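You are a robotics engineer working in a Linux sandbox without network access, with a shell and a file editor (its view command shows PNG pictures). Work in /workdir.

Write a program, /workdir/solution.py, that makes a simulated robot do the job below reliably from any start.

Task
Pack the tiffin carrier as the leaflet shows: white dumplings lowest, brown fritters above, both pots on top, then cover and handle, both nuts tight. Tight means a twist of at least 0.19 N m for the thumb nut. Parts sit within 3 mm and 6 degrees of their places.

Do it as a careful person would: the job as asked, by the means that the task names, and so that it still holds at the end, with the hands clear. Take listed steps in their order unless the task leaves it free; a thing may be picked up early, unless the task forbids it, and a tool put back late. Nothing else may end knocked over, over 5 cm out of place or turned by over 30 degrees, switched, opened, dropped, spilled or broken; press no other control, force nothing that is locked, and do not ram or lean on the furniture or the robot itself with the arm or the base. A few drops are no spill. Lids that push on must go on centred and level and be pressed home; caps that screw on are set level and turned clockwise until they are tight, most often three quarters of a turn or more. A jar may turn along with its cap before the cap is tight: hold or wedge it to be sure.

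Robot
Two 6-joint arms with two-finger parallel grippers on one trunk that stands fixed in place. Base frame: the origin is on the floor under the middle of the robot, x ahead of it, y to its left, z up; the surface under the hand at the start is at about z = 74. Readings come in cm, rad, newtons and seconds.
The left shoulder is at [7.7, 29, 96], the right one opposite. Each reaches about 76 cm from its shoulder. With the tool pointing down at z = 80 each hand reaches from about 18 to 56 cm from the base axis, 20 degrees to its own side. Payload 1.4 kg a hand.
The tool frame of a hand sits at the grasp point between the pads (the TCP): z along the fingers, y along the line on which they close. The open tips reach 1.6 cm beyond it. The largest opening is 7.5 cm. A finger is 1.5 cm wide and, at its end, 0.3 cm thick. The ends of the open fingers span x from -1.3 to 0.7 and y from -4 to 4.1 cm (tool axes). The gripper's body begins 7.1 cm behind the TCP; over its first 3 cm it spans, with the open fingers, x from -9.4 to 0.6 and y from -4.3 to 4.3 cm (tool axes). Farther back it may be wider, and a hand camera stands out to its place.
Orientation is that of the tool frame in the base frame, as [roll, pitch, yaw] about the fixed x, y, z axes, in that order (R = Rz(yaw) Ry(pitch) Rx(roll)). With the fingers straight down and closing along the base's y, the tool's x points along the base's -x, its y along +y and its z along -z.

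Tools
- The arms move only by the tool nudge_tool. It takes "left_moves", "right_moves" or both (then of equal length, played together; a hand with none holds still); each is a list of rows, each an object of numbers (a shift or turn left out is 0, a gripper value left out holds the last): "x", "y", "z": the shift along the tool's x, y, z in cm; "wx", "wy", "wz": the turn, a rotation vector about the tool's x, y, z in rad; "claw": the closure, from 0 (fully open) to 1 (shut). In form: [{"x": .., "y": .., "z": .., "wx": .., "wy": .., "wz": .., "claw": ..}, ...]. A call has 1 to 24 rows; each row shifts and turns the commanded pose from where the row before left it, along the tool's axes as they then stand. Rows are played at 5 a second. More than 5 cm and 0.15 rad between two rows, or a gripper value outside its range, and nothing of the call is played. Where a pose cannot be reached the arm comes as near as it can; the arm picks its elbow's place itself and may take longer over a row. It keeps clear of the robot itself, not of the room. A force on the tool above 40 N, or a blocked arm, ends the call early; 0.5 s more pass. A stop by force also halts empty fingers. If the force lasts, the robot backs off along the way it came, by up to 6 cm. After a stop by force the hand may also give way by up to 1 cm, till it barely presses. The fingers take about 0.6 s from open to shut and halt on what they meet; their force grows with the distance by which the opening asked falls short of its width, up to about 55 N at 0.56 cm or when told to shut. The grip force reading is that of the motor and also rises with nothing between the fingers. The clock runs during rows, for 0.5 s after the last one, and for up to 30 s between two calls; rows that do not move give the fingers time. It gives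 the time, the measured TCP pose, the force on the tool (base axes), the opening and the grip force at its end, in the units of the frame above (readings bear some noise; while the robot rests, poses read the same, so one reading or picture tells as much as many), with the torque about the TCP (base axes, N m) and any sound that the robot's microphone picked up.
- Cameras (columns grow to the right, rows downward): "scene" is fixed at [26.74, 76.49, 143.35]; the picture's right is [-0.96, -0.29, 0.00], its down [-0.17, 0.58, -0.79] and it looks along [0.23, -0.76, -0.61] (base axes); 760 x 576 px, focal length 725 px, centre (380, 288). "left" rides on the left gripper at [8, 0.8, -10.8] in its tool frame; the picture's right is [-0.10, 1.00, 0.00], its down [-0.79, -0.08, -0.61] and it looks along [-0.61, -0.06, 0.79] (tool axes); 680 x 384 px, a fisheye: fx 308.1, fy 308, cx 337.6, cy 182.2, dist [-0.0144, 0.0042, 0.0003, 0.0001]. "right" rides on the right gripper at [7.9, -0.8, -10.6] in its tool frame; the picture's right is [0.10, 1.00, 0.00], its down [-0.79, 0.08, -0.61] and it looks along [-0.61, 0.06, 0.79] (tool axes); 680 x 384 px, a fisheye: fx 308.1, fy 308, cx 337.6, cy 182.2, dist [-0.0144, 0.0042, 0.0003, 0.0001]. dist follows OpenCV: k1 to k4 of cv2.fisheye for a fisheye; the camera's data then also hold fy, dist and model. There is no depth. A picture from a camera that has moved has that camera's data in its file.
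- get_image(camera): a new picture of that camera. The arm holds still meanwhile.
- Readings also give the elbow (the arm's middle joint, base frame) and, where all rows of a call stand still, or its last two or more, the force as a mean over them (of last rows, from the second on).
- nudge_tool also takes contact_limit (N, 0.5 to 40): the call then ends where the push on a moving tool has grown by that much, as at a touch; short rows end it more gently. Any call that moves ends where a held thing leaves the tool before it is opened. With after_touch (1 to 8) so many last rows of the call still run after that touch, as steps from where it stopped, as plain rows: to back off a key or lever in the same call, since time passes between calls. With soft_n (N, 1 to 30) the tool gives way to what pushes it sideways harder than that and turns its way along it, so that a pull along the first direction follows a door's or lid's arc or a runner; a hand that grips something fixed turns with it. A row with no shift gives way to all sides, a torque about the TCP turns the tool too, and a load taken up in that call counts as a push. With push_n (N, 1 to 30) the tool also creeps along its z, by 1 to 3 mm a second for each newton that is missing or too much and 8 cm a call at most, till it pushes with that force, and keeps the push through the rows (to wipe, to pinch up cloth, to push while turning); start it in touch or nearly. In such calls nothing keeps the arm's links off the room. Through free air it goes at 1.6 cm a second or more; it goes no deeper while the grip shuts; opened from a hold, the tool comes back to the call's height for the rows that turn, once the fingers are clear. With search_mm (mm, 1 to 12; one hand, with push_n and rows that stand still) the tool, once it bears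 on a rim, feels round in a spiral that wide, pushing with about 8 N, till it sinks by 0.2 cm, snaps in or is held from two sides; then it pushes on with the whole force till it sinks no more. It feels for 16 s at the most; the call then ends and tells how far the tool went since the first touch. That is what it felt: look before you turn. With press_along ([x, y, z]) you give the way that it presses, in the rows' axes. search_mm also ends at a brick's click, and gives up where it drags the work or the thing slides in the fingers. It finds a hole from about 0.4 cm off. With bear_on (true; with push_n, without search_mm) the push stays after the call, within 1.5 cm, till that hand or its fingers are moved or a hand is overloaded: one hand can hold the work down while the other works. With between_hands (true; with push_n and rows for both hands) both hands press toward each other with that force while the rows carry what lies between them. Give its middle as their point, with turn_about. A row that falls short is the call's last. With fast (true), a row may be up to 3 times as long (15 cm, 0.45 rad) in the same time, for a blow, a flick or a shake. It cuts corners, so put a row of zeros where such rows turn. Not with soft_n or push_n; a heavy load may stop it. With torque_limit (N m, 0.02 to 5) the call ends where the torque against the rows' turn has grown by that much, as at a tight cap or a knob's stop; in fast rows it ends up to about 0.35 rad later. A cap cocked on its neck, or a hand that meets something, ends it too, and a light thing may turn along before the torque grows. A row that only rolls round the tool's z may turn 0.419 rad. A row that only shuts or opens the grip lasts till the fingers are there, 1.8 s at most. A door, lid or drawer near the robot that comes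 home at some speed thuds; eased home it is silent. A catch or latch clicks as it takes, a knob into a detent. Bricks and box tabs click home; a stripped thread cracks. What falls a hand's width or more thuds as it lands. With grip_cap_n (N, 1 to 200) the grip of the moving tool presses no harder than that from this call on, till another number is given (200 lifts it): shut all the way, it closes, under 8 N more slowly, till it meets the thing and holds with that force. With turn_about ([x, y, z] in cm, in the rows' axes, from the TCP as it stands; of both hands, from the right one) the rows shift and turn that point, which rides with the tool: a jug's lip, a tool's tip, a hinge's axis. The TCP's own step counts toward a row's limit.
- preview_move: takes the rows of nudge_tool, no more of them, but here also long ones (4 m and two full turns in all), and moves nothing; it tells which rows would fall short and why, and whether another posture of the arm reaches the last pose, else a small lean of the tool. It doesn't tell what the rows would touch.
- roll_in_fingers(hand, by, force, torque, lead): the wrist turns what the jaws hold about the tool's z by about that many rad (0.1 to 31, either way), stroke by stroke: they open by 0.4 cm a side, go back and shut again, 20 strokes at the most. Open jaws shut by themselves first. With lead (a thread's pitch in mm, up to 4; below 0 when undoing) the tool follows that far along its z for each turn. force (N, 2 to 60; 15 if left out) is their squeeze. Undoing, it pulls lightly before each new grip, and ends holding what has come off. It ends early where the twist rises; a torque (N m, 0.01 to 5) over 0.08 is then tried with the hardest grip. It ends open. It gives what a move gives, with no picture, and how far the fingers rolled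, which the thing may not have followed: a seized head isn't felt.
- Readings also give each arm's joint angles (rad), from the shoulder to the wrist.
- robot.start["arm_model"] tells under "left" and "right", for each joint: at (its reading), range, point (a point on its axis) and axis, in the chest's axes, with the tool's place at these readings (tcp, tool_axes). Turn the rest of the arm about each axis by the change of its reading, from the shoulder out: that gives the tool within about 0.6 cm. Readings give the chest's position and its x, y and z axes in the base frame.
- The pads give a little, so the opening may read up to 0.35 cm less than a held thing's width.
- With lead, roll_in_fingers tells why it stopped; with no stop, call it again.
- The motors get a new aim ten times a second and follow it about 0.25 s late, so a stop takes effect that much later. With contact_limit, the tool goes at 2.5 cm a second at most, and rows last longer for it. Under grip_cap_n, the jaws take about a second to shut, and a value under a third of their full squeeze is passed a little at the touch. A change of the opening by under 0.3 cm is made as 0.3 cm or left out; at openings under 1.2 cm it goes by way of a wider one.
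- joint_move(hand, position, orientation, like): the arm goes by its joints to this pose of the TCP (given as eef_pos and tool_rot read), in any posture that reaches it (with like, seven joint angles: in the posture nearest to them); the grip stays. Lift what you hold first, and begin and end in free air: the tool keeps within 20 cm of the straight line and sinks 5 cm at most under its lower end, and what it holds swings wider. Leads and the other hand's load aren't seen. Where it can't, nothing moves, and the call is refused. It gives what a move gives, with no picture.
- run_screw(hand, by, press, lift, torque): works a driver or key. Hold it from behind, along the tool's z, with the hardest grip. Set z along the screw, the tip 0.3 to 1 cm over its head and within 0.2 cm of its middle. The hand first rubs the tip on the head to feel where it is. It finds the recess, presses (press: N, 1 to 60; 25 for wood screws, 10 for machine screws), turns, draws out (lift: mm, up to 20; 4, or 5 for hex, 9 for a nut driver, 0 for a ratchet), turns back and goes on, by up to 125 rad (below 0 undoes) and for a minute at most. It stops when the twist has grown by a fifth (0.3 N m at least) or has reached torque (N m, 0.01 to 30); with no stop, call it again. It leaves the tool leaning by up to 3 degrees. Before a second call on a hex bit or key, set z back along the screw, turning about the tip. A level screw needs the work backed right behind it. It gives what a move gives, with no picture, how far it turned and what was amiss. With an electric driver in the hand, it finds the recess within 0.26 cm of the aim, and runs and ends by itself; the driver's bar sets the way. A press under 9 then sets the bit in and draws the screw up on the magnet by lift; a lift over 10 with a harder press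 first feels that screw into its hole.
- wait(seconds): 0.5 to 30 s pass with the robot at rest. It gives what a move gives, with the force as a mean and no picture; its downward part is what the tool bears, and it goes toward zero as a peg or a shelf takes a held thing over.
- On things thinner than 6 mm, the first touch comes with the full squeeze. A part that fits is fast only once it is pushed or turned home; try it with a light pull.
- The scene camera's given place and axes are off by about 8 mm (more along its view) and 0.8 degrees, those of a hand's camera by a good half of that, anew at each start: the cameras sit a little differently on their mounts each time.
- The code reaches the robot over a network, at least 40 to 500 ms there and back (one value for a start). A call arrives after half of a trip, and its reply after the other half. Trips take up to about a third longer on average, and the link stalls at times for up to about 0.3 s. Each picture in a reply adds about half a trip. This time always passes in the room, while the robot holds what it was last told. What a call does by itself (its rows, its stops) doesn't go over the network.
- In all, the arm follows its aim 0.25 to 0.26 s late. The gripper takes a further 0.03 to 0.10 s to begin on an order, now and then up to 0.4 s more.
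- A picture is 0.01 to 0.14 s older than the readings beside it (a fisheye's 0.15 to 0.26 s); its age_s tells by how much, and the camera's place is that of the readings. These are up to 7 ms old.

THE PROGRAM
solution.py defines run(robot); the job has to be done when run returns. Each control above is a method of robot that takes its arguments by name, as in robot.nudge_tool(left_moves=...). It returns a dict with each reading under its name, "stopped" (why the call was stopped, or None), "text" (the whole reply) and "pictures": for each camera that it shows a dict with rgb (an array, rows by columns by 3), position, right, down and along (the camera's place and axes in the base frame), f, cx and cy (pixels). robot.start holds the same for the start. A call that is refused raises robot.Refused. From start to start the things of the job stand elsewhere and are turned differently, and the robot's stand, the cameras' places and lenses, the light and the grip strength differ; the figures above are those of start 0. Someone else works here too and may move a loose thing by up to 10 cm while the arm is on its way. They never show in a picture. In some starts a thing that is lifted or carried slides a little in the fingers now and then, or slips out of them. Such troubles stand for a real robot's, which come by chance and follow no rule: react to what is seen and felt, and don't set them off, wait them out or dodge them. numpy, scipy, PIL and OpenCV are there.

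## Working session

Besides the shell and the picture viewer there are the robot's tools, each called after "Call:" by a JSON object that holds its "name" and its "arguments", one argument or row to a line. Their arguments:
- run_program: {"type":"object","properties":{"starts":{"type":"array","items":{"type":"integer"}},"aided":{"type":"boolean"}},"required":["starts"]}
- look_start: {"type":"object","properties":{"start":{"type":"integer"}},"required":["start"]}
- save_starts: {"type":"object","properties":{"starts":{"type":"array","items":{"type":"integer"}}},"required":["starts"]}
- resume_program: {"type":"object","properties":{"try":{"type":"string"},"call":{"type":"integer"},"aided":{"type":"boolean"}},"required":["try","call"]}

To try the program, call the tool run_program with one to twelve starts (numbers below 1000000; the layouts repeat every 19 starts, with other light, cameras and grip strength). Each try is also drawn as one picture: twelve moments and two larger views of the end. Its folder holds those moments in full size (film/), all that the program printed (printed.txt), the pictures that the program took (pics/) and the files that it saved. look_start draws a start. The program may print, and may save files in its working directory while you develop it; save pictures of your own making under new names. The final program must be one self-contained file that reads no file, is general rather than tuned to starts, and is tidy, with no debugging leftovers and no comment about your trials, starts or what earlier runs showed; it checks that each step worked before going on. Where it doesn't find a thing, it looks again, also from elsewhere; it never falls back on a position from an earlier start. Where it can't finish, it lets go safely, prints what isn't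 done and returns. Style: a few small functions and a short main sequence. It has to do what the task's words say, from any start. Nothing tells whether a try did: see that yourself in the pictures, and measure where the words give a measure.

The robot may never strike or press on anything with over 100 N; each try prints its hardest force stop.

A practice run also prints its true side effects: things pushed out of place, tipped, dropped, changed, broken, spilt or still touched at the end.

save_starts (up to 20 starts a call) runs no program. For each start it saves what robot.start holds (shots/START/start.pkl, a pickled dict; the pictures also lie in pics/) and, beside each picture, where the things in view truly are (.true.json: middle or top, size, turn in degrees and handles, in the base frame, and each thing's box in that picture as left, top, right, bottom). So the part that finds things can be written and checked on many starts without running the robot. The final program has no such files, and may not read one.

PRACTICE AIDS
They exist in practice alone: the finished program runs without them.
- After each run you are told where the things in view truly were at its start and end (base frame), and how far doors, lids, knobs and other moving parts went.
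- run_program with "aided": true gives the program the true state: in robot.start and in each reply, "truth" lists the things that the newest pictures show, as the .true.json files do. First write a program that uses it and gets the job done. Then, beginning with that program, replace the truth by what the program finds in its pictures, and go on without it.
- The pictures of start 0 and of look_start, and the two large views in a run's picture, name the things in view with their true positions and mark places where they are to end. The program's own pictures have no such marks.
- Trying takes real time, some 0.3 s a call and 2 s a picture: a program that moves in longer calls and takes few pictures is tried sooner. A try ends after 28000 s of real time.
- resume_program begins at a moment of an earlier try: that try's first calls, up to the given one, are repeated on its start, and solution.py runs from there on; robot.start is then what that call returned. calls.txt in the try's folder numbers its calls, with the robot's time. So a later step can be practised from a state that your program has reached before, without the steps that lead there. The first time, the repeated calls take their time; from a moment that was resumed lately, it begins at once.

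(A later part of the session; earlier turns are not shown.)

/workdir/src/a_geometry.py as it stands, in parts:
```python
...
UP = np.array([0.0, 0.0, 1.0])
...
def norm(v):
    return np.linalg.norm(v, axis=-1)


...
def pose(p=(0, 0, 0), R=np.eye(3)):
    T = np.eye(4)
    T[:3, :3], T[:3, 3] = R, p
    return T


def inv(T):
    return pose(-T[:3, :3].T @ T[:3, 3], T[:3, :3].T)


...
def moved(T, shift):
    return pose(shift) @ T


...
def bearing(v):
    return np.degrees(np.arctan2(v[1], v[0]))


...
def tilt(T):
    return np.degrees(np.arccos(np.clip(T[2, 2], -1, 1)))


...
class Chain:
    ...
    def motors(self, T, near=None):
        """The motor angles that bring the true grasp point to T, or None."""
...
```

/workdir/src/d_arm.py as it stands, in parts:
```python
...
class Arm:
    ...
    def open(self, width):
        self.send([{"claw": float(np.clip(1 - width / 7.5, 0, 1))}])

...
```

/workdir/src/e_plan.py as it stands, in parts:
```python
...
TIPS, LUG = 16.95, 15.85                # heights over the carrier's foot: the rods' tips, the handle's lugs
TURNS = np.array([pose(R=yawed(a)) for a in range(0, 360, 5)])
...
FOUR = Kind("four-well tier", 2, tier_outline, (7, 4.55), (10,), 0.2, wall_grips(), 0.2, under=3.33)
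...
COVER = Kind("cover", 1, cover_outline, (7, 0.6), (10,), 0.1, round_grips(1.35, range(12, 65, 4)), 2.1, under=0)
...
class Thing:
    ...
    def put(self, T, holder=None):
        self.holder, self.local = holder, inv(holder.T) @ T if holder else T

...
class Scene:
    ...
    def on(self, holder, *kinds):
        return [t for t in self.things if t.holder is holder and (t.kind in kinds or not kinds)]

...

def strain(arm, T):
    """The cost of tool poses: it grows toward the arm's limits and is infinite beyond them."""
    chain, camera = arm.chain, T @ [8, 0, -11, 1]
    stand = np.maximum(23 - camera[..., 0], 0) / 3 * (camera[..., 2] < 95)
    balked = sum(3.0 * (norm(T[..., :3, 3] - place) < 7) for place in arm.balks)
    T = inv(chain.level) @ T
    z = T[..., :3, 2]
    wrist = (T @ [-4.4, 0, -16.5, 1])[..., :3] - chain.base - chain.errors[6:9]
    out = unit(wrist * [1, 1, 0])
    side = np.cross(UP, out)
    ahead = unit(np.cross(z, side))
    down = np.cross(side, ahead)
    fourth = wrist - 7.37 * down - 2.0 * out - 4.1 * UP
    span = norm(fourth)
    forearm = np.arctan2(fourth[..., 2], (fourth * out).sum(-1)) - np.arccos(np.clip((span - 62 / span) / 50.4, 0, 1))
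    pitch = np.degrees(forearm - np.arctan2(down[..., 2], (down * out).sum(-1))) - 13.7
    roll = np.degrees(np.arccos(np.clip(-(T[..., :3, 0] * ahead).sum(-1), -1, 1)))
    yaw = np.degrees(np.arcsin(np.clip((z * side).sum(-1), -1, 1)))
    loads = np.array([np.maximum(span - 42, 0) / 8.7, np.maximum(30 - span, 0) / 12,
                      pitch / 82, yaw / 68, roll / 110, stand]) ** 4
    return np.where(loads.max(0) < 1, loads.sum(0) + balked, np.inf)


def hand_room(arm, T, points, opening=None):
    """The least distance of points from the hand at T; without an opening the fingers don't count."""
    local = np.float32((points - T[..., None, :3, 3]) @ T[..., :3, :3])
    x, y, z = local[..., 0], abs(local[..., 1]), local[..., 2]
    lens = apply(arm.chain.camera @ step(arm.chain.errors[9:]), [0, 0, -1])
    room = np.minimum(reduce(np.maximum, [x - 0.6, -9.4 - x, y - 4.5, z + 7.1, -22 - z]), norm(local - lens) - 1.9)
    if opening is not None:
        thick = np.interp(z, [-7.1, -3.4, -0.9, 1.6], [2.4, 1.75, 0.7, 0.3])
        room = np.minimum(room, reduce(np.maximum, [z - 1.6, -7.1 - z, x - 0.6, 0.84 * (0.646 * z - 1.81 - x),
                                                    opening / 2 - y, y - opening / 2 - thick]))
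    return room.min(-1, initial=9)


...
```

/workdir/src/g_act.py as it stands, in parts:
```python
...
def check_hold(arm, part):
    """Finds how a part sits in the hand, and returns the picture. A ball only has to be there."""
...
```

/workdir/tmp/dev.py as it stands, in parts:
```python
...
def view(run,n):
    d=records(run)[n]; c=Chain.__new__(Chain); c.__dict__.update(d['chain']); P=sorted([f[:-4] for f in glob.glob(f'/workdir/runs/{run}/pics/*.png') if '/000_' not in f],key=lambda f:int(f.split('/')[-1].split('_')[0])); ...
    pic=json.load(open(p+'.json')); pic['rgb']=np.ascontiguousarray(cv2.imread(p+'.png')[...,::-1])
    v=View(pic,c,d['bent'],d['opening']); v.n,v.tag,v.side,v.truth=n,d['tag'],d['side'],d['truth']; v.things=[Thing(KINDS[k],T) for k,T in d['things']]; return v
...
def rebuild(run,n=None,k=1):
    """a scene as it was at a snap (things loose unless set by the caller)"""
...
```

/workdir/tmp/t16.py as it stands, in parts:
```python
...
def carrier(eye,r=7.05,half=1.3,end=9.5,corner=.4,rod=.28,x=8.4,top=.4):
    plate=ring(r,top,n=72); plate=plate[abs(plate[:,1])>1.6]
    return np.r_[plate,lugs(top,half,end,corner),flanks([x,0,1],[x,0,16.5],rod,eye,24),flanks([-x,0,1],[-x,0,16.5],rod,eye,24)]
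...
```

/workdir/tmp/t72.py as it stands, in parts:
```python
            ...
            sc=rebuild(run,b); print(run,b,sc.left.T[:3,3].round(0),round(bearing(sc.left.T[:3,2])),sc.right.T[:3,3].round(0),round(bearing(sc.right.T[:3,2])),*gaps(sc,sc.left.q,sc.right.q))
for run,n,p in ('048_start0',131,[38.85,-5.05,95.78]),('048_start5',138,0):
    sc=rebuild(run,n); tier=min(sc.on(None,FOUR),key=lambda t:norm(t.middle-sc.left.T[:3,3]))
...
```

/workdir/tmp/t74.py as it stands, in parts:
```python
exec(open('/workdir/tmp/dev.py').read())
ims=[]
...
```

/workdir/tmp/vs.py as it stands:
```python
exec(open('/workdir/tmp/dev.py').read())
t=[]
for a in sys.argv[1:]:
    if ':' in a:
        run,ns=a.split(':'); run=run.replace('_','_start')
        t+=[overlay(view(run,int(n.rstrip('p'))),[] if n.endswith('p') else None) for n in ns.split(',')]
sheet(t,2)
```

View /workdir/tmp/sheet.png

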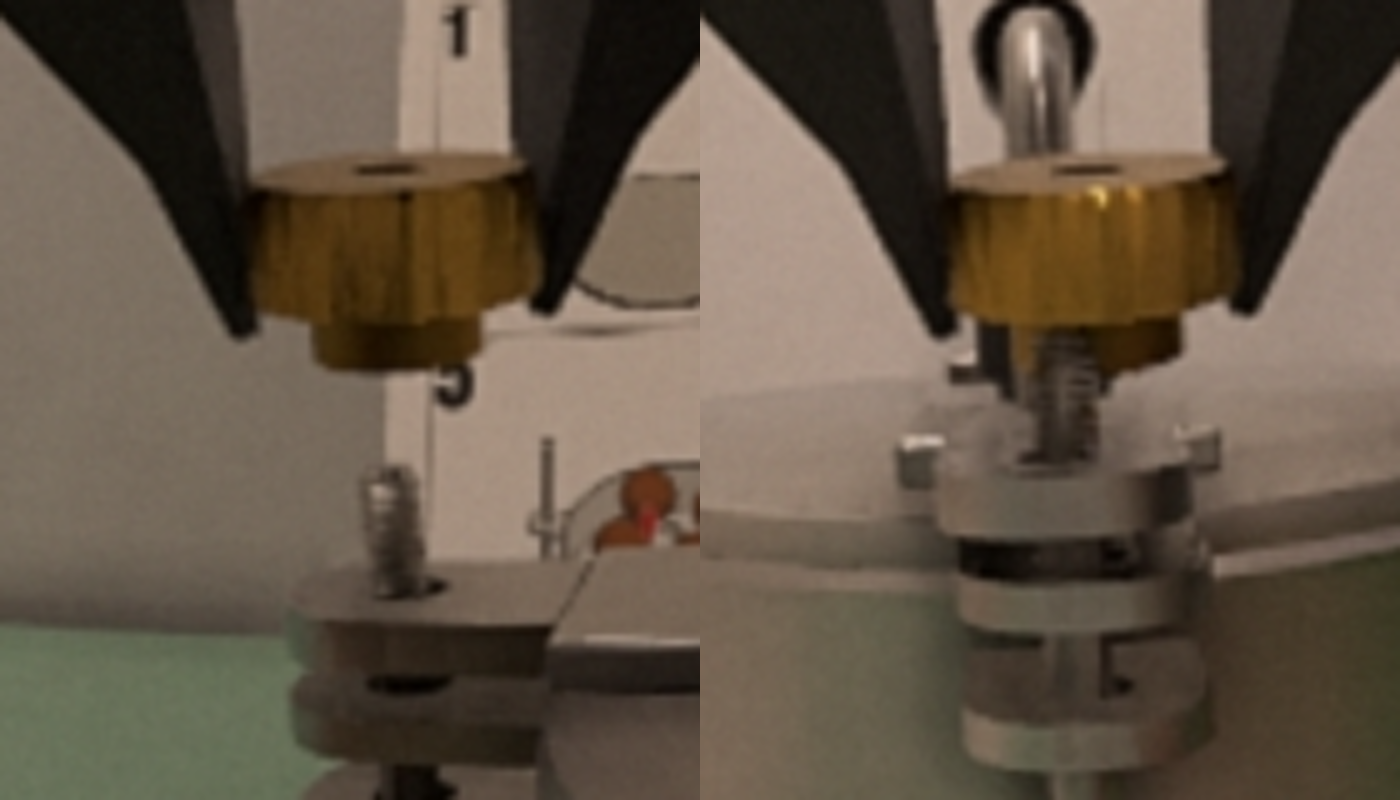

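```bash
cd /workdir; for f in runs/04[678]_*/out.txt; do grep -q " ray " $f && { echo "## $f"; grep -A1 -E "nut at|  ray " $f | grep -E "nut at|  ray |stroke|Trouble" | sed 's/ lag.*//; s/ F .*//; s/   nut at//; s/  */ /g' | awk '/ray/{print ""; printf "   RAY %s %s %s %s:",$2,$3,$4,$5; next} /stroke/{printf " TWIST"; next} {if($0!=p)printf "%s",$0; p=$0} END{print ""}' | cut -c1-330; }; done
```

```text
## runs/047_start7/out.txt
 [-0.44 0.09 0.09]
   RAY [ 0.15 0.86 -0.49]: [-0.13 0.03 -0.5 ] TWIST [-0.14 0.03 -0.45] [0. 0.58 0.15]
   RAY [ 0.95 0.05 -0.3: [ 0.09 0.07 -0.39] TWIST [ 0.03 -0.19 -0.49]
## runs/048_start3/out.txt
 [-0.36 0.13 0.03]
   RAY [ 0.2 0.87 -0.44]: [-0.11 -0.04 -0.56] TWIST [-0.18 0.08 -0.52] [-0.06 0.5 -0.24]
   RAY [ 0.96 0.25 -0.12]: [0.04 0.08 0.19] [-0. 0.03 0.18] [-0.17 -0.06 0.2 ] [-0.11 -0.03 0.14] [ 0.28 0.04 -0.34] TWIST [-0.34 -0.11 -0.34]
## runs/048_start9/out.txt
 [-0.37 0.2 0.08]
   RAY [ 0.31 0.82 -0.49]: [ 0.01 -0.09 -0.08] [-0.09 -0.16 -0.55] TWIST [-0.15 0.1 -0.52] [ 0.06 0.32 -0.07]
   RAY [ 1. 0.06 -0.07]: [ 0.12 0.05 -0.56] TWIST [ 0.2 -0.56 -0.52]
```

```bash
cd /workdir; cat > tmp/t73.py <<'E'
exec(open('/workdir/tmp/dev.py').read())
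import inspect
src=open('/workdir/src/e_plan.py').read(); a=src.index('def strain'); b=src.index('def hand_room'); exec(src[a:b].replace('def strain','def loads').replace('return np.where(loads.max(0) < 1, loads.sum(0) + balked, np.inf)','return loads**.25'))
for run,n,kind,seat,k in (('048_start0',518,FOUR,.8,1),('048_start5',306,FOUR,.8,1),('048_start5',772,FOUR,5.35,3),('048_start6',930,COVER,14.5,7)):
    sc=rebuild(run,n,k); v=view(run,n); arm=getattr(sc,v.side); part=min(sc.on(None,kind),key=lambda t:norm(t.middle-arm.T[:3,3])); part.put(part.T,arm); v.chain.mass=0
    arm.look=lambda:v; arm.squeeze=5
    print(run,n,arm.side,sc.carrier.T[:3,3],bearing(sc.carrier.T[:3,0]))
    for again in 0,1:
        if again: check_hold(arm,part)
        T=sc.carrier.T@pose(seat*UP); grips=TURNS[::36]@inv(part.local); hands=T@grips; top=TIPS-kind.under
        h=hands[np.argmin([loads(arm,h).max() for h in hands])]
        for r in (0,top+1-seat,TIPS+1.5-seat):
            H=moved(h,r*UP); q=arm.chain.motors(H); print('  ',round(r,1),H[:3,3],round(bearing(H[:3,2])),round(180-tilt(H)),loads(arm,H),None if q is None else np.degrees(q).round())
print(np.degrees(arm.chain.limits).round().tolist())
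E
python3 tmp/t73.py; grep " bring " runs/048_start{0,5,6}/out.txt | grep -v "dumpl\|frit\|pot" | cut -c1-150
```

```text
048_start0 518 right [ 64.23 -10.27  74.16] -83.0019225667952
   0 [57.33 -9.93 78.93] 82 44 [0.57 0.   0.47 0.6  0.56 0.  ] [ 14.  60.  62.  35.  49. -63.]
   13.8 [57.33 -9.93 92.75] 82 44 [0.98 0.   0.82 0.6  0.56 0.  ] [ 13.  57.  37.  63.  49. -63.]
   17.6 [57.33 -9.93 96.58] 82 44 [1.16 0.   1.01 0.6  0.56 0.  ] None
   hold four-well tier 0.22 [42.04 24.1  79.02] 0.7 by [ 0.25 -0.21 -0.09 -0.04  0.92 -1.91] 0.92
   0 [57.48 -9.82 78.99] 83 43 [0.64 0.   0.51 0.59 0.58 0.  ] [ 14.  61.  59.  38.  49. -66.]
   13.8 [57.48 -9.82 92.81] 83 43 [1.06 0.   0.9  0.59 0.58 0.  ] None
   17.6 [57.48 -9.82 96.64] 83 43 [1.24 0.   1.03 0.59 0.58 0.  ] None
048_start5 306 left [ 56.19 -11.2   73.97] -89.85539570373938
   0 [ 49.39 -12.39  78.82] -75 44 [0.65 0.   0.23 0.36 0.24 0.  ] [ 40.  64.  58.  19.  67. -27.]
   13.8 [ 49.39 -12.39  92.64] -75 44 [0.99 0.   0.57 0.36 0.24 0.  ] [ 39.  59.  36.  47.  67. -27.]
   17.6 [ 49.39 -12.39  96.47] -75 44 [1.15 0.   0.76 0.36 0.24 0.  ] None
   hold four-well tier 0.23 [48.69 27.51 78.76] 0.6 by [-0.23 -0.25 -0.14 -0.87 -0.26  1.53] 0.91
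   0 [ 49.54 -12.47  78.85] -75 44 [0.67 0.   0.24 0.36 0.26 0.  ] [ 39.  64.  57.  20.  67. -28.]
   13.8 [ 49.54 -12.47  92.67] -75 44 [1.01 0.   0.58 0.36 0.26 0.  ] [ 39.  60.  34.  48.  66. -29.]
   17.6 [ 49.54 -12.47  96.5 ] -75 44 [1.18 0.   0.76 0.36 0.26 0.  ] None
048_start5 772 left [ 56.19 -11.13  73.97] -89.751668102679
   0 [ 49.37 -12.29  83.43] -75 44 [0.71 0.   0.32 0.35 0.24 0.  ] [ 39.  59.  55.  27.  67. -27.]
   9.3 [ 49.37 -12.29  92.7 ] -75 44 [0.99 0.   0.57 0.35 0.24 0.  ] [ 39.  58.  36.  47.  67. -27.]
   13.1 [ 49.37 -12.29  96.53] -75 44 [1.15 0.   0.76 0.36 0.24 0.  ] None
   hold four-well tier 0.23 [62.69 33.23 78.92] 0.3 by [-0.4  -0.3   0.03 -0.75  0.43  2.67] 0.94
   0 [ 49.56 -12.35  83.32] -77 44 [0.73 0.   0.33 0.38 0.27 0.  ] [ 39.  60.  54.  27.  65. -29.]
   9.3 [ 49.56 -12.35  92.59] -77 44 [1.   0.   0.58 0.38 0.27 0.  ] [ 39.  59.  34.  48.  65. -29.]
   13.1 [ 49.56 -12.35  96.42] -77 44 [1.17 0.   0.76 0.38 0.27 0.  ] None
048_start6 930 right [63.6  -6.81 74.13] -84.49472113694571
   0 [63.12 -7.04 91.54] 26 44 [0.84 0.   0.42 0.05 0.03 0.  ] [21. 55. 47. 32. 86. -2.]
   3.4 [63.12 -7.04 94.99] 26 44 [0.99 0.   0.53 0.05 0.03 0.  ] [21. 57. 36. 41. 86. -2.]
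   3.9 [63.12 -7.04 95.49] 26 44 [1.01 0.   0.55 0.05 0.03 0.  ] [21. 57. 33. 43. 86. -2.]
   hold cover 2.05 [ 42.7  -51.54  78.66] 1.1 by [-0.03 -0.01  0.    0.71 -0.06 -0.09] 0.72
   0 [63.17 -7.07 91.54] 26 43 [0.88 0.   0.44 0.06 0.03 0.  ] [21. 56. 44. 34. 86. -2.]
   3.4 [63.17 -7.07 94.99] 26 43 [1.02 0.   0.56 0.06 0.03 0.  ] [21. 58. 32. 44. 86. -2.]
   3.9 [63.17 -7.07 95.49] 26 43 [1.04 0.   0.59 0.06 0.03 0.  ] None
[[-148.0, 173.0], [-88.0, 118.0], [2.0, 175.0], [-88.0, 88.0], [2.0, 178.0], [-118.0, 118.0]]
runs/048_start0/out.txt:  bring four-well tier [45.12 24.33 75.15] left inf [0 0] [0.1 inf] [0.6 0.5] meet 1.9
runs/048_start0/out.txt:  bring four-well tier [42.03 24.1  75.05] left inf [0 0] [0.1 inf] [0.4 0.5] meet 1.9
runs/048_start0/out.txt:  bring four-well tier [41.87 24.15 75.11] left inf [0 0] [0.1 inf] [0.5 0.5] meet 1.9
runs/048_start0/out.txt:  bring four-well tier [41.85 24.02 75.28] left inf [0 0] [0.1 inf] [0.5 0.5] meet 1.9
runs/048_start0/out.txt:  bring four-well tier [41.73 24.24 75.5 ] right 1.8 [51  5] [0.1 inf] [0.4 0.5] meet 1.9
runs/048_start0/out.txt:  bring four-well tier [42.59 19.21 75.3 ] right 1.7 [15  5] [0.1 inf] [0.3 0.5] meet 1.9
runs/048_start0/out.txt:  bring four-well tier [42.8  18.93 75.04] right 1.7 [51  5] [0.1 inf] [0.3 0.5] meet 1.9
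runs/048_start0/out.txt:  bring four-well tier [42.5  19.12 75.6 ] right 2.2 [32 17] [0.1 inf] [0.3 0.5] meet 1.9
runs/048_start5/out.txt:  bring four-well tier [35.09 31.5  75.32] left inf [0 0] [0.2 1. ] [0.6 0.4] meet 1.9
runs/048_start5/out.txt:  bring four-well tier [43.4  30.86 75.13] left 1.9 [57 17] [0.1 1. ] [0.8 0.4] meet 1.9
runs/048_start5/out.txt:  bring four-well tier [48.97 27.25 75.05] left 1.7 [57 17] [0.1 1. ] [0.9 0.4] meet 1.9
runs/048_start5/out.txt:  bring four-well tier [48.16 30.04 74.91] left 1.4 [57 17] [0.1 1. ] [1.3 0.4] meet 1.9
runs/048_start5/out.txt:  bring four-well tier [48.3  30.09 74.99] left 1.4 [57 17] [0.1 1. ] [1.4 0.4] meet 1.9
runs/048_start5/out.txt:  bring four-well tier [63.21 32.96 74.94] left 1.4 [57 17] [0.3 1. ] [inf 0.3] meet 2.0
runs/048_start5/out.txt:  bring four-well tier [60.06 26.95 74.78] left 1.4 [57 17] [0.2 1. ] [inf 0.3] meet 2.2
runs/048_start5/out.txt:  bring four-well tier [55.03 25.93 74.86] left 1.4 [57 17] [0.2 1. ] [inf 0.3] meet 2.0
runs/048_start5/out.txt:  bring two-well tier [ 60.44 -43.2   74.95] right 0.6 [41  2] [inf 1.2] [0.2 0.4] meet inf
runs/048_start5/out.txt:  bring cover [ 37.34 -45.01  74.96] right 0.7 [56  6] [inf inf] [0.1 0.4] meet inf
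runs/048_start6/out.txt:  bring four-well tier [40.73 33.05 75.22] left inf [0 0] [0.1 inf] [0.9 0.6] meet 2.0
runs/048_start6/out.txt:  bring four-well tier [67.25 31.05 75.11] left inf [0 0] [0.4 inf] [inf 0.6] meet 2.3
runs/048_start6/out.txt:  bring two-well tier [ 64.47 -51.49  75.15] left inf [0 0] [inf inf] [0.4 0.6] meet inf
runs/048_start6/out.txt:  bring two-well tier [ 56.09 -44.2   75.41] right 1.1 [5 5] [inf inf] [0.2 0.6] meet inf
runs/048_start6/out.txt:  bring two-well tier [ 55.63 -43.79  75.21] right 1.3 [5 5] [inf inf] [0.2 0.6] meet inf
runs/048_start6/out.txt:  bring cover [ 42.74 -51.57  75.13] right 1.8 [22  8] [inf inf] [0.1 1.2] meet inf
runs/048_start6/out.txt:  bring cover [ 47.87 -43.93  75.08] right 1.5 [57  8] [inf inf] [0.1 1.1] meet inf
runs/048_start6/out.txt:  bring handle [ 53.89 -31.45  75.28] right 1.9 [27 19] [inf inf] [0.1 0.9] meet inf
```

```bash
cd /workdir; python3 tmp/t72.py 2>&1 | cut -c1-260 | tail -32; grep -h "TEXT" runs/048_start0/out.txt | head -5 | cut -c1-300; grep -h "TEXT" runs/048_start5/out.txt | head -2 | cut -c1-300
```

```text
044_start1 138 [23.  1. 87.] -93 [37. -2. 93.] 85 arm-arm 11.7 Larm-Rhand 5.8 Lhand-Rarm 8.8 hand-hand 3.5
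044_start10 142 [37.  1. 87.] -82 [23. -3. 93.] 101 arm-arm 14.7 Larm-Rhand 10.7 Lhand-Rarm 9.5 hand-hand 5.4
044_start11 147 [37.  1. 88.] -86 [23. -3. 93.] 95 arm-arm 14.5 Larm-Rhand 8.8 Lhand-Rarm 8.6 hand-hand 3.4
044_start5 138 [24.  1. 87.] -97 [37. -3. 93.] 80 arm-arm 12.2 Larm-Rhand 6.3 Lhand-Rarm 9.6 hand-hand 4.5
044_start6 143 [37.  1. 87.] -86 [24. -3. 93.] 95 arm-arm 15.0 Larm-Rhand 8.9 Lhand-Rarm 9.1 hand-hand 3.6
048_start1 147 [23.  1. 87.] -92 [37. -2. 93.] 85 arm-arm 11.9 Larm-Rhand 5.9 Lhand-Rarm 9.0 hand-hand 3.6
048_start10 143 [37.  1. 87.] -87 [23. -3. 93.] 95 arm-arm 16.8 Larm-Rhand 11.1 Lhand-Rarm 11.1 hand-hand 5.5
048_start10 499 [37.  1. 87.] -83 [23. -2. 93.] 95 arm-arm 20.0 Larm-Rhand 12.6 Lhand-Rarm 13.1 hand-hand 6.5
048_start11 150 [24.  2. 87.] -102 [36. -4. 93.] 75 arm-arm 14.6 Larm-Rhand 7.6 Lhand-Rarm 10.9 hand-hand 5.3
048_start12 136 [23.  1. 89.] -93 [37. -3. 93.] 85 arm-arm 12.1 Larm-Rhand 5.6 Lhand-Rarm 8.4 hand-hand 2.6
048_start3 410 [ 31. -15.  81.] -89 [ 31. -15.  83.] 61 arm-arm 4.4 Larm-Rhand 0.6 Lhand-Rarm 1.0 hand-hand 0.5
048_start6 139 [24.  2. 87.] -102 [36. -4. 93.] 74 arm-arm 13.5 Larm-Rhand 7.2 Lhand-Rarm 10.0 hand-hand 4.5
048_start6 375 [24.  2. 87.] -101 [37. -3. 93.] 80 arm-arm 16.8 Larm-Rhand 8.8 Lhand-Rarm 11.4 hand-hand 5.1
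048_start8 144 [24.  2. 87.] -102 [37. -4. 93.] 75 arm-arm 13.3 Larm-Rhand 7.0 Lhand-Rarm 9.9 hand-hand 4.7
048_start9 608 [37.  1. 87.] -86 [23. -2. 93.] 96 arm-arm 16.7 Larm-Rhand 10.4 Lhand-Rarm 10.7 hand-hand 4.8
048_start9 989 [43. 13. 82.] -25 [41. 12. 85.] 29 arm-arm 6.4 Larm-Rhand 0.4 Lhand-Rarm 2.1 hand-hand 0.5
048_start0 [23.53  1.24 87.2 ] -98.03901214904035 [30.22 -0.04 82.95] [[6.0, 30.0, 92.0], [7.0, 28.0, 96.0], [10.0, 25.0, 122.0], [24.0, 7.0, 111.0], [27.0, 2.0, 106.0], [25.0, 3.0, 101.0]]
048_start5 [23.59  1.88 87.36] -101.30850800849232 [30.18  0.18 83.05] [[6.0, 30.0, 92.0], [7.0, 28.0, 96.0], [10.0, 25.0, 122.0], [24.0, 6.0, 112.0], [27.0, 1.0, 106.0], [25.0, 3.0, 101.0]]
   TEXT 133 right hand out of reach, approached as far as the arm can: row 21 (row 21: the arm would meet the other arm; short by 0.3 cm and 0.017 rad)
   TEXT 137 right hand out of reach, approached as far as the arm can: row 1 (row 1: the arm would meet the other arm; short by 1.4 cm and 0.0 rad)
   TEXT 235 right hand out of reach, approached as far as the arm can: row 21 (row 21: the arm would meet the other arm; short by 0.5 cm and 0.017 rad)
   TEXT 331 right hand out of reach, approached as far as the arm can: row 21 (row 21: the arm would meet the other arm; short by 0.7 cm and 0.017 rad)
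   TEXT 421 right hand out of reach, approached as far as the arm can: row 21 (row 21: the arm would meet the other arm; short by 0.8 cm and 0.035 rad)
   TEXT 140 right hand out of reach, approached as far as the arm can: row 21 (row 21: the arm would meet the other arm; short by 1.1 cm and 0.035 rad)
   TEXT 144 right hand out of reach, approached as far as the arm can: row 1 (row 1: the arm would meet the other arm; short by 1.5 cm and 0.0 rad)
```

```bash
cd /workdir; for x in 2:251 2:361 9:179 9:301 9:387 3:415 8:388 10:202 6:616 6:788; do s=${x%:*}; n=${x#*:}; echo "## $x"; awk -v n=$n '$1>=n-2&&$1<=n+1' runs/048_start$s/trace.txt | sed 's/ lag .* w / w /' | cut -c1-120; done; echo; cat runs/048_start*/trace.txt | grep "send/shut/pick" | awk '$(NF-1)>2.65&&$(NF-1)<3.7{printf "%s/%s ",$(NF-1),$NF}'
```

```text
## 2:251
249 433.8 send/play/line r 1 [36.8  -7.52 77.7 ] w 5.02 0.0
250 434.7 send/play/line r 1 [36.92 -7.46 77.66] w 5.02 0.0
251 437.7 send/shut/pick r 1 [36.87 -7.4  77.64] w 2.74 6.3
## 2:361
359 613.0 send/play/line r 1 [36.2  -0.89 77.61] w 4.98 0.1
360 614.9 send/shut/pick r 1 [36.22 -0.91 77.56] w 3.14 2.1
361 616.6 send/play/line r 3 [35.93 -1.09 79.8 ] w 2.81 6.4
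## 9:179
177 290.1 send/play/line r 1 [ 44.78 -20.87  77.41] w 4.98 0.0
178 292.0 send/shut/pick r 1 [ 44.82 -20.97  77.4 ] w 3.15 1.6
179 293.6 send/play/line r 3 [ 44.53 -21.07  78.64] w 2.82 5.2
## 9:301
299 482.4 send/play/line r 1 [ 47.13 -39.4   78.22] w 4.98 0.1
300 484.3 send/shut/pick r 1 [ 47.26 -39.47  78.23] w 3.12 2.1
301 485.9 send/play/line r 3 [ 47.07 -39.41  80.48] w 2.79 6.4
## 9:387
385 627.6 send/play/line r 1 [ 47.85 -39.77  77.96] w 5.01 0.0
386 629.5 send/shut/pick r 1 [ 47.91 -39.75  77.94] w 3.15 1.6
387 630.9 send/play/line r 3 [ 47.6  -39.68  79.05] w 2.85 5.2
## 3:415
413 582.4 send/play/line r 1 [ 31.87 -13.52  77.5 ] w 5.09 0.0
414 584.9 send/shut/pick r 1 [ 31.68 -13.58  77.36] w 2.89 7.6
415 586.0 send/play/line r 3 [ 31.5  -13.77  77.43] w 2.85 6.0
## 8:388
386 540.7 send/play/line r 1 [ 52.4  -11.29  78.12] w 4.96 0.0
387 542.8 send/shut/pick r 1 [ 52.53 -11.22  78.22] w 3.16 2.3
388 544.4 send/play/line r 3 [ 52.32 -11.32  81.4 ] w 2.84 4.7
## 10:202
200 311.2 send/play/line r 1 [ 48.36 -19.16  77.74] w 5.03 0.1
201 313.2 send/shut/pick r 1 [ 48.32 -19.06  77.65] w 2.89 6.4
202 314.3 send/play/line r 3 [ 48.33 -19.17  77.67] w 2.85 5.3
## 6:616
614 808.8 send/shut/pick r 1 [ 60.93 -38.22  79.81] w 0.32 55.1
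615 809.9 send/play/bear r 2 [ 61.13 -38.22  80.05] w 0.32 55.1
616 811.2 send/play/line r 3 [ 61.85 -38.39  85.08] w 0.0 42.1
## 6:788
786 1053.9 anchor r [ 25.75 -44.19 100.34] lag [ 0.16 -0.05 -0.04] [-0.   0.   0.2]
787 1055.8 send/play/go l 5 [64.96 16.07 86.5 ] w 4.79 27.0
788 1058.2 send/play/go l 17 [56.35  4.36 87.55] w 2.34 0.1

2.89/6.4 3.03/4.2 3.0/3.4 3.15/8.5 3.0/3.6 3.03/6.8 3.03/8.9 3.07/8.0 3.15/1.9 2.89/5.1 3.11/5.6 3.1/5.0 2.86/4.4 2.95/3.9 3.17/14.5 3.1/10.6 2.92/4.5 3.06/11.1 2.94/4.7 3.06/3.7 3.08/9.0 3.08/4.5 2.74/6.3 3.04/10.7 3.14/2.1 3.0/3.4 3.07/2.9 3.04/4.1 3.07/6.8 2.93/4.2 3.08/6.5 3.12/4.6 3.31/1.7 3.15/4.1 2.89/7.6 3.12/8.8 3.08/7.9 3.08/11.8 3.08/12.0 3.08/11.7 2.81/5.9 2.92/4.3 3.0/8.5 3.0/3.5 2.92/5.1 3.2/9.1 3.16/9.1 3.0/5.7 3.04/9.8 2.95/3.6 2.99/8.1 3.2/8.5 3.1/4.3 3.02/10.2 3.02/9.4 2.99/3.5 3.1/8.9 3.13/5.2 2.9/4.9 3.07/8.1 3.16/2.3 3.02/6.2 3.02/3.7 3.16/1.9 2.93/4.3 3.15/1.6 3.06/8.1 3.12/2.1 3.15/1.6 2.91/5.1 3.0/9.2 2.97/3.9 3.06/11.0 2.94/6.1 3.06/12.8 3.06/3.7 2.91/5.9 3.12/11.8 
```

```bash
cd /workdir; ls runs/048_start9 runs/048_start9/.. | head -30; grep -il "dent" runs/*/*.txt | head; grep -h -i "dent" runs/*/*.txt | head -5; cat runs/048_start9/printed.txt | head; ls tmp/x*.py; grep -l "grip_cap_n" tmp/*.py old/* -r | head -20
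```

```text
runs/048_start9:
calls.txt
ck1.pkl
ck10.pkl
ck11.pkl
ck12.pkl
ck2.pkl
ck3.pkl
ck4.pkl
ck5.pkl
ck6.pkl
ck7.pkl
ck8.pkl
ck9.pkl
film
film.png
out.txt
pics
printed.txt
solution.py
trace.txt
views.pkl

runs/048_start9/..:
002_start0
003_start0
004_start0
004_start3
005_start0
005_start1
runs/020_start0/printed.txt
IndentationError: unexpected indent
3 troubles; The carrier is packed.
tmp/x10.py
tmp/x11.py
tmp/x12.py
tmp/x13.py
tmp/x14.py
tmp/x15.py
tmp/x16.py
tmp/x17.py
tmp/x20.py
tmp/x21.py
tmp/x22.py
tmp/x5.py
tmp/x6.py
tmp/x7.py
tmp/x8.py
tmp/x9.py
old/src043/d_arm.py
old/src044/d_arm.py
old/src046/d_arm.py
old/src048/d_arm.py
old/src_042/d_arm.py
```

```bash
cd /workdir; cat tmp/x22.py; awk '$1>=176&&$1<=215' runs/048_start9/trace.txt | sed 's/ lag .* w / w /' | cut -c1-100; awk '$1>=178&&$1<=180' runs/048_start9/calls.txt | cut -c1-400; grep -h "TEXT" runs/048_start9/out.txt | head -3 | cut -c1-300
```

```text
RESUME='045_start7/ck9.pkl'
def probe(scene):
    """tighten further in small steps, then undo, reading the torque"""
    for x in (ROD,-ROD):
        check_nuts(scene); nut=nut_at(scene,x); axis=np.r_[nut.T[:2,3],scene.carrier.T[2,3]+LUG]
        hand=lambda heading,lean: pose(axis,yawed(heading))@pose([0.2,0,0])@round_grip(0.7,lean)
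        arm,lean,low,high=max([(arm,lean,*sweep(scene,arm,lambda h:hand(h,lean),nut,0.7)) for arm in scene.arms for lean in range(40,73,8)],key=lambda o:o[3]-o[2])
        h0=high-4 if x>0 else low+4; sg=-1 if x>0 else 1
        travel(scene,arm,moved(hand(h0,lean),3*UP)); arm.open(JAWS)
        T,share=search(nut_outline,nut.T,[arm.look()],leeway(.3,(.5,.5,.1))); print('nut',T[:3,3]-axis,share)
        if share>.45: axis[:2]=T[:2,3]
        lower(arm,hand(h0,lean)); arm.shut(200); T=arm.T; arm.look(); r=arm.robot.wait(seconds=.5); s=arm.side
        print('PROBE',s,sg,lean,'M0',r[s+'_ft_torque'],r[s+'_finger_force'])
        for a in range(3,min(62,int(high-low-4)),3):
            arm.line(round_about(axis,sg*a)@T); r0=arm.reply; r=arm.robot.wait(seconds=.5); arm.take(r)
            print('P',a,round(sg*wrap(bearing(arm.T[:3,2])-bearing(T[:3,2])),1),arm.T[:3,3]-(round_about(axis,sg*a)@T)[:3,3],r[s+'_wrist_force'],r[s+'_ft_torque'],np.degrees(arm.lag).round(1),wrench(arm,axis+UP))
            if a%12==0: arm.look()
            if abs(r[s+'_ft_torque'][2])>.9: break
        arm.open(JAWS); arm.line(moved(arm.T,3.5*UP))
def wrench(A,p):
    T,P,X=A.chain.links(A.q); tau=A.lag*Chain.STIFFNESS; p=p+T[:3,3]-A.T[:3,3]
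    J=np.c_[np.cross(X,p-P)@T[:3,1]/100,X@UP][4:]
    return np.linalg.solve(J,tau[4:]).round(3)
PROBE=probe
176 289.2 send/play/line r 1 [ 44.8  -20.86  77.87] w 4.98 0.1
177 290.1 send/play/line r 1 [ 44.78 -20.87  77.41] w 4.98 0.0
178 292.0 send/shut/pick r 1 [ 44.82 -20.97  77.4 ] w 3.15 1.6
179 293.6 send/play/line r 3 [ 44.53 -21.07  78.64] w 2.82 5.2
182 296.9 send/open/free_hands l 1 [ 25.29  43.46 100.02] w 7.5 0.2
183 297.8 send/play/line l 1 [ 25.28  43.44 100.03] w 7.5 0.0
185 300.1 send/play/line r 2 [ 44.23 -21.07  80.44] w 2.82 5.2
186 301.7 send/play/go r 4 [ 44.14 -21.09  84.  ] w 2.82 5.6
187 304.8 send/play/go r 12 [ 47.51 -39.3   85.73] w 2.82 4.8
188 306.3 send/play/go r 4 [ 47.66 -39.36  81.89] w 2.82 5.1
189 307.2 anchor r [ 47.55 -39.37  81.75] lag [-0.05  0.16  0.16] [0.1 0.1 0.4]
192 309.8 send/play/line r 2 [ 47.55 -39.49  79.39] w 2.82 5.3
193 310.7 send/play/line r 1 [ 47.42 -39.63  78.38] w 2.82 5.3
194 311.6 send/play/line r 1 [ 47.54 -39.63  78.11] w 2.82 4.7
195 312.7 send/open/let_go r 1 [ 47.54 -39.62  78.11] w 4.02 0.2
196 314.1 send/play/line r 4 [ 47.43 -39.6   82.1 ] w 4.02 0.1
197 315.5 send/play/go l 3 [ 25.31  43.46 100.04] w 7.5 0.1
198 316.4 anchor l [ 25.3   43.46 100.04] lag [0.03 0.01 0.01] [-0.2 -0.  -0.2]
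199 317.5 send/open/tour r 1 [ 47.51 -39.63  82.28] w 7.5 0.1
200 319.0 send/play/go r 4 [ 47.35 -39.58  85.73] w 7.5 0.1
201 322.9 send/play/go r 15 [ 27.9  -12.84  99.99] w 7.5 0.2
202 323.8 anchor r [ 27.97 -12.78  99.98] lag [ 0.16  0.06 -0.13] [-0.2 -0.1 -0.4]
205 328.6 send/play/go r 13 [ 27.74 -37.49 100.13] w 7.5 0.1
209 333.5 send/play/go r 7 [ 42.71 -37.58 100.1 ] w 7.5 0.1
213 338.4 send/play/go r 7 [ 50.82 -49.75 101.45] w 7.5 0.2
178 292.0 s nudge_tool
179 293.6 s nudge_tool
180 294.8 s wait
   TEXT 179 stopped in row 2 (right hand): the held thing left the tool; the commanded pose is now the measured one
   TEXT 301 stopped in row 3 (right hand): the held thing left the tool; the commanded pose is now the measured one
   TEXT 387 stopped in row 2 (right hand): the held thing left the tool; the commanded pose is now the measured one
```

```bash
cd /workdir; awk '/step 11 done/{p=1} p' runs/048_start9/out.txt | grep -v "^snap\|stack by" | sed 's/ F \[.*M / M /; s/  */ /g' | cut -c1-130 | awk '/stroke /{n++; if($0~/True/||prev~/True/) print; else printf "%s ",$6; prev=$0; next} {print ""; printf "%s",$0}' | cut -c1-250; python3 tmp/vs.py 048_9:$(grep "^snap.*face_carrier" runs/048_start9/out.txt | tail -1 | cut -d' ' -f2)p
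```

```text
==== step 11 done, call 1264 t 1866.7 cpu 207 wall 1908
 nut on -8.399999999999999 [ 0. -0. 0.45 0.26 -1.58 -0. ] 0.86
 nut on 8.399999999999999 [ 0.06 -0.01 0.49 -0.03 -0.52 -0. ] 0.89
 strokes right 48 -30.295666458552706 69.7043335414473
 nut seen [-0.12 -0.03 0.55] 0.7 0.8689.88] 89.88] 89.88] 89.88] 89.88] 89.88] 89.88] 89.88] 89.88] 89.88] 89.88] 89.88] 89.88] 
 visit 8.4 1294 False 0
 nut on -8.4 [ 0. 0. 0.45 0.25 -1.53 0. ] 0.88
 nut on 8.4 [0.04 0. 0.16 0.28 0.06 0. ] 0.92
 strokes left 72 -81.8340861405946 10.165913859405407
 nut seen [0.24 0.16 0.5 ] 1.4 0.7592.2 91.9 91.7 91.6 91.5 91.8 91.6 91.4 91.6 91.7 92.1 91.7 91.6 91.2 91.7 91.8 91.5 91.7 91.6 91.5 91.6 91.3 91.6 91.7 91.8 91.7 
 visit -8.4 2383 False 0
 nut on -8.400000000000002 [-0.01 -0. -0.17 -0.3 -1.34 0. ] 0.87
 nut on 8.399999999999999 [ 0.02 -0.02 -0.11 0.85 -1.27 -0. ] 0.83
 strokes right 48 -30.328507164862874 69.67149283513713
 nut seen [-0.28 0.07 0.1 ] 1.2 0.8290. 90. 
 TEXT 1513 stopped in row 10 (right hand): the torque grew by the amount asked; the commanded pose is now the measured one stroke 1513 [ 56.1 -21.34 90. ] 56.3 True M [0.1, -0.11, -0.03] g 57.2 2.49 [0. 0. 0. 0. 0. 0.]

 TEXT 1518 stopped in row 3 (right hand): the torque grew by the amount asked; the commanded pose is now the measured one stroke 1518 [ 56.1 -21.36 90. ] 13.4 True M [0.27, -0.11, -0.06] g 58.1 2.52 [0. 0. 0. 0. 0. 0.]

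 visit 8.4 268 True 1
 nut on -8.4 [-0. -0. -0.19 -0.3 -1.29 -0. ] 0.9
 nut on 8.400000000000002 [ 0.01 0. 0. -0.33 -0.28 0. ] 0.89
 strokes left 72 -77.54403439555514 10.455965604444863
 nut seen [ 0.09 -0.01 -0.31] 1.0 0.75
 TEXT 1545 stopped in row 3 (left hand): the torque grew by the amount asked; the commanded pose is now the measured one stroke 1545 [59.52 -4.8 89.95] 8.6 True M [-0.19, -0.18, -0.27] g 58.0 2.52 [0. 0. 0. 0. 0. 0.]

 TEXT 1550 stopped in row 3 (left hand): the torque grew by the amount asked; the commanded pose is now the measured one stroke 1550 [59.52 -4.85 89.95] 8.4 True M [-0.23, -0.26, -0.27] g 57.7 2.52 [0. 0. 0. 0. 0. 0.]

 visit -8.4 17 True 2
 nut on -8.4 [-0.01 -0.01 -0.2 -0.34 -1.63 -0. ] 0.87
 nut on 8.400000000000002 [ 0. 0. 0.01 -0.54 -0.18 -0. ] 0.89
 strokes right 56 -34.10807121227208 69.89192878772792
 nut seen [-0.06 0.02 0.06] 0.7 0.84
 TEXT 1574 stopped in row 7 (right hand): the torque grew by the amount asked; the commanded pose is now the measured one stroke 1574 [ 56.06 -21.34 89.94] 34.8 True M [0.13, -0.3, -0.12] g 58.1 2.52 [0. 0. 0. 0. 0. 0.]

 TEXT 1579 stopped in row 3 (right hand): the torque grew by the amount asked; the commanded pose is now the measured one stroke 1579 [ 56.11 -21.37 89.94] 5.1 True M [0.19, -0.04, -0.16] g 57.4 2.52 [0. 0. 0. 0. 0. 0.]

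 visit 8.4 40 True 3
 nut on -8.399999999999999 [-0.01 -0.01 -0.2 -0.81 -1.28 0. ] 0.84
 nut on 8.399999999999999 [-0. 0.01 0.01 -0.06 -0.08 0. ] 0.95
==== step 12 done, call 1588 t 2534.7 cpu 215 wall 2709
The carrier is packed.
```

```bash
cd /workdir; for r in 046_start7 047_start7 048_start9; do echo "## $r"; grep -E "nut on|visit|strokes|====|stroke .*True" runs/$r/out.txt | awk '/====/{if($3>=9)p=1} /nut on/{p=1} p' | sed 's/ F \[.*M / M /; s/  */ /g; s/\[ /[/' | awk '/nut on/{printf " [%s %s]",substr($3,1,4),$6; next} /^ stroke /{printf " T%s",$(NF-16); next} /strokes/{printf " %s%s",$2,$3;next} {print $0}' | cut -c1-220; grep " stroke " runs/$r/out.txt | head -2 | cut -c1-70; done; sed -n '/^def take_stock/,/^def [a-z_]*(.*:$/p' src/f_find.py; sed -n '/^def find_carrier/,$p' src/*.py | head -30
```

```text
## 046_start7
 [8.4 -0.27] [8.40 -0.28] right48 [8.40 -0.24] right40 T89.5 T89.5 visit 8.4 63 True 1
 [8.4 -0.28] [8.39 -0.28] right56 T89.5 T89.5 T89.5 visit 8.4 61 True 1
 [8.4 -0.25]
   stroke 1270 [ 50.98 -21.16  90.38] 99.8 False F [-2.1, -1.8, 1.0] M
   stroke 1289 [ 51.   -21.02  89.68] 95.2 False F [-6.8, -3.4, -2.0] 
## 047_start7
 [8.36 0.66]==== step 10 done, call 1127 t 1788.5 cpu 4 wall 124
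 [8.39 0.66] [-8.2 0.74] [8.4 0.65]==== step 11 done, call 1196 t 1896.7 cpu 7 wall 268
 [-8.4 0.71] [8.39 0.65] right40 visit 8.4 1811 False 0
 [-8.4 0.73] [8.4 0.24] left64 T-4.31 T-4.31 visit -8.4 2185 True 1
 [-8.4 0.15] [8.39 0.16] right40 T-21.07 T-21.06 visit 8.4 282 True 1
 [-8.3 0.18] [8.4 0.16] left64 T-4.3 T-4.23 visit -8.4 7 True 2
 [-8.4 0.18] [8.4 0.17] right40 T-21.18 T-21.17 visit 8.4 5 True 3
 [-8.4 0.17] [8.4 0.15]==== step 12 done, call 1503 t 2612.2 cpu 15 wall 1363
 [-8.3 0.17] [8.39 0.17] [-8.4 0.17] [8.39 0.17]==== step 13 done, call 1658 t 2803.2 cpu 17 wall 1671
   stroke 1115 [ 50.94 -21.14  90.39] 95.7 False F [3.7, 0.8, 1.5] M [
   stroke 1183 [51.63 -4.32 90.44] 88.4 False F [-2.4, 0.5, -0.2] M [0
## 048_start9
==== step 9 done, call 1128 t 1666.6 cpu 199 wall 1756
 [8.32 0.49]==== step 10 done, call 1193 t 1762.4 cpu 203 wall 1833
 [8.39 0.49] [-7.8 0.45] [8.40 0.49]==== step 11 done, call 1264 t 1866.7 cpu 207 wall 1908
 [-8.3 0.45] [8.39 0.49] right48 visit 8.4 1294 False 0
 [-8.4 0.45] [8.4 0.16] left72 visit -8.4 2383 False 0
 [-8.4 -0.17] [8.39 -0.11] right48 T90. T90. visit 8.4 268 True 1
 [-8.4 -0.19] [8.40 0.] left72 T-4.8 T-4.85 visit -8.4 17 True 2
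 [-8.4 -0.2] [8.40 0.01] right56 T-21.34 T-21.37 visit 8.4 40 True 3
 [-8.3 -0.2] [8.39 0.01]==== step 12 done, call 1588 t 2534.7 cpu 215 wall 2709
   stroke 1182 [ 56.21 -21.57  90.53] 95.4 False F [-1.3, -1.1, 0.8] M
   stroke 1250 [59.23 -4.91 90.4 ] 80.6 False F [-15.5, 5.1, -1.6] M [
def take_stock(scene, views):
    """Finds all things that are not yet packed."""
    scene.things = [t for t in scene.things if t.holder or t is scene.carrier]
    seen = []
    for kinds in (FOUR, TWO), (COVER,), (HANDLE,), (DUMPLING,), (FRITTER,), (POT,), (NUT,):
        wanted = sum(scene.missing(kind) for kind in kinds)
        if wanted:
            seen += sightings(views, kinds[0], wanted + 3)
    for _, new in sorted(seen, key=lambda found: -found[0]):
        rivals = [t for t in scene.things if t.kind.lugged == new.kind.lugged]
        if scene.missing(new.kind) and all(norm(t.middle - new.middle) > 1.4 * min(t.kind.radius, new.kind.radius)
                                           for t in rivals):
            scene.things.append(new)


def vacancy(tier, well, views):
def find_carrier(scene, views):
    """Finds the carrier again by the topmost part on it."""
    carrier, top = scene.carrier, scene.stack()[-1]
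    seen = [thing.T for _, thing in sightings(views, top.kind, 4, top.T[2, 3])]
    T = min((T for T in seen if abs(T[2, 3] - top.T[2, 3]) < 0.8), key=lambda T: norm(T[:3, 3] - top.T[:3, 3]), default=None)
    if T is not None and norm(T[:3, 3] - top.T[:3, 3]) < 12.5:
        turn = wrap(bearing(T[:3, 0]) - bearing(carrier.T[:3, 0]), 180)
        carrier.put(pose([*T[:2, 3], TABLE], yawed(turn) @ carrier.T[:3, :3]))


# ---------------------------------------------------------------- getting about

def travel(scene, arm, T):
    """Takes the hand, and what it holds, to T by a way that keeps clear."""
    load, other = scene.held(arm), scene.other(arm)
    if not scene.held(other) and (other.T[1, 3] - T[1, 3]) * np.sign(other.chain.base[1]) < 18 \
            and norm(other.T[:3, 3] - parking(other)[:3, 3]) > 5:
        park(scene, other)
    obstacles = np.r_[scene.obstacles(load), apply(other.T, HAND)]
    tree = cKDTree(obstacles)
    corners = np.array([[0, 0, 0], [0, 0, -18], [9, 0, -10], [0, 10, 3], [0, -10, 3], [-10, 0, 3]])

    def room(hand):
        near = obstacles[tree.query_ball_point(apply(hand, [0, 0, -8]), 20)]
        cloud = apply(hand @ load.local, load.kind.cloud[::2]) if load else hand[None, :3, 3]
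        return min(hand_room(arm, hand, near, arm.width), clearance(scene, hand, arm.width),
                   tree.query(cloud, distance_upper_bound=6)[0].min(), cloud[:, 2].min() - TABLE)

    def apart(A, B):
        return norm(apply(A, corners) - apply(B, corners)).max()
```

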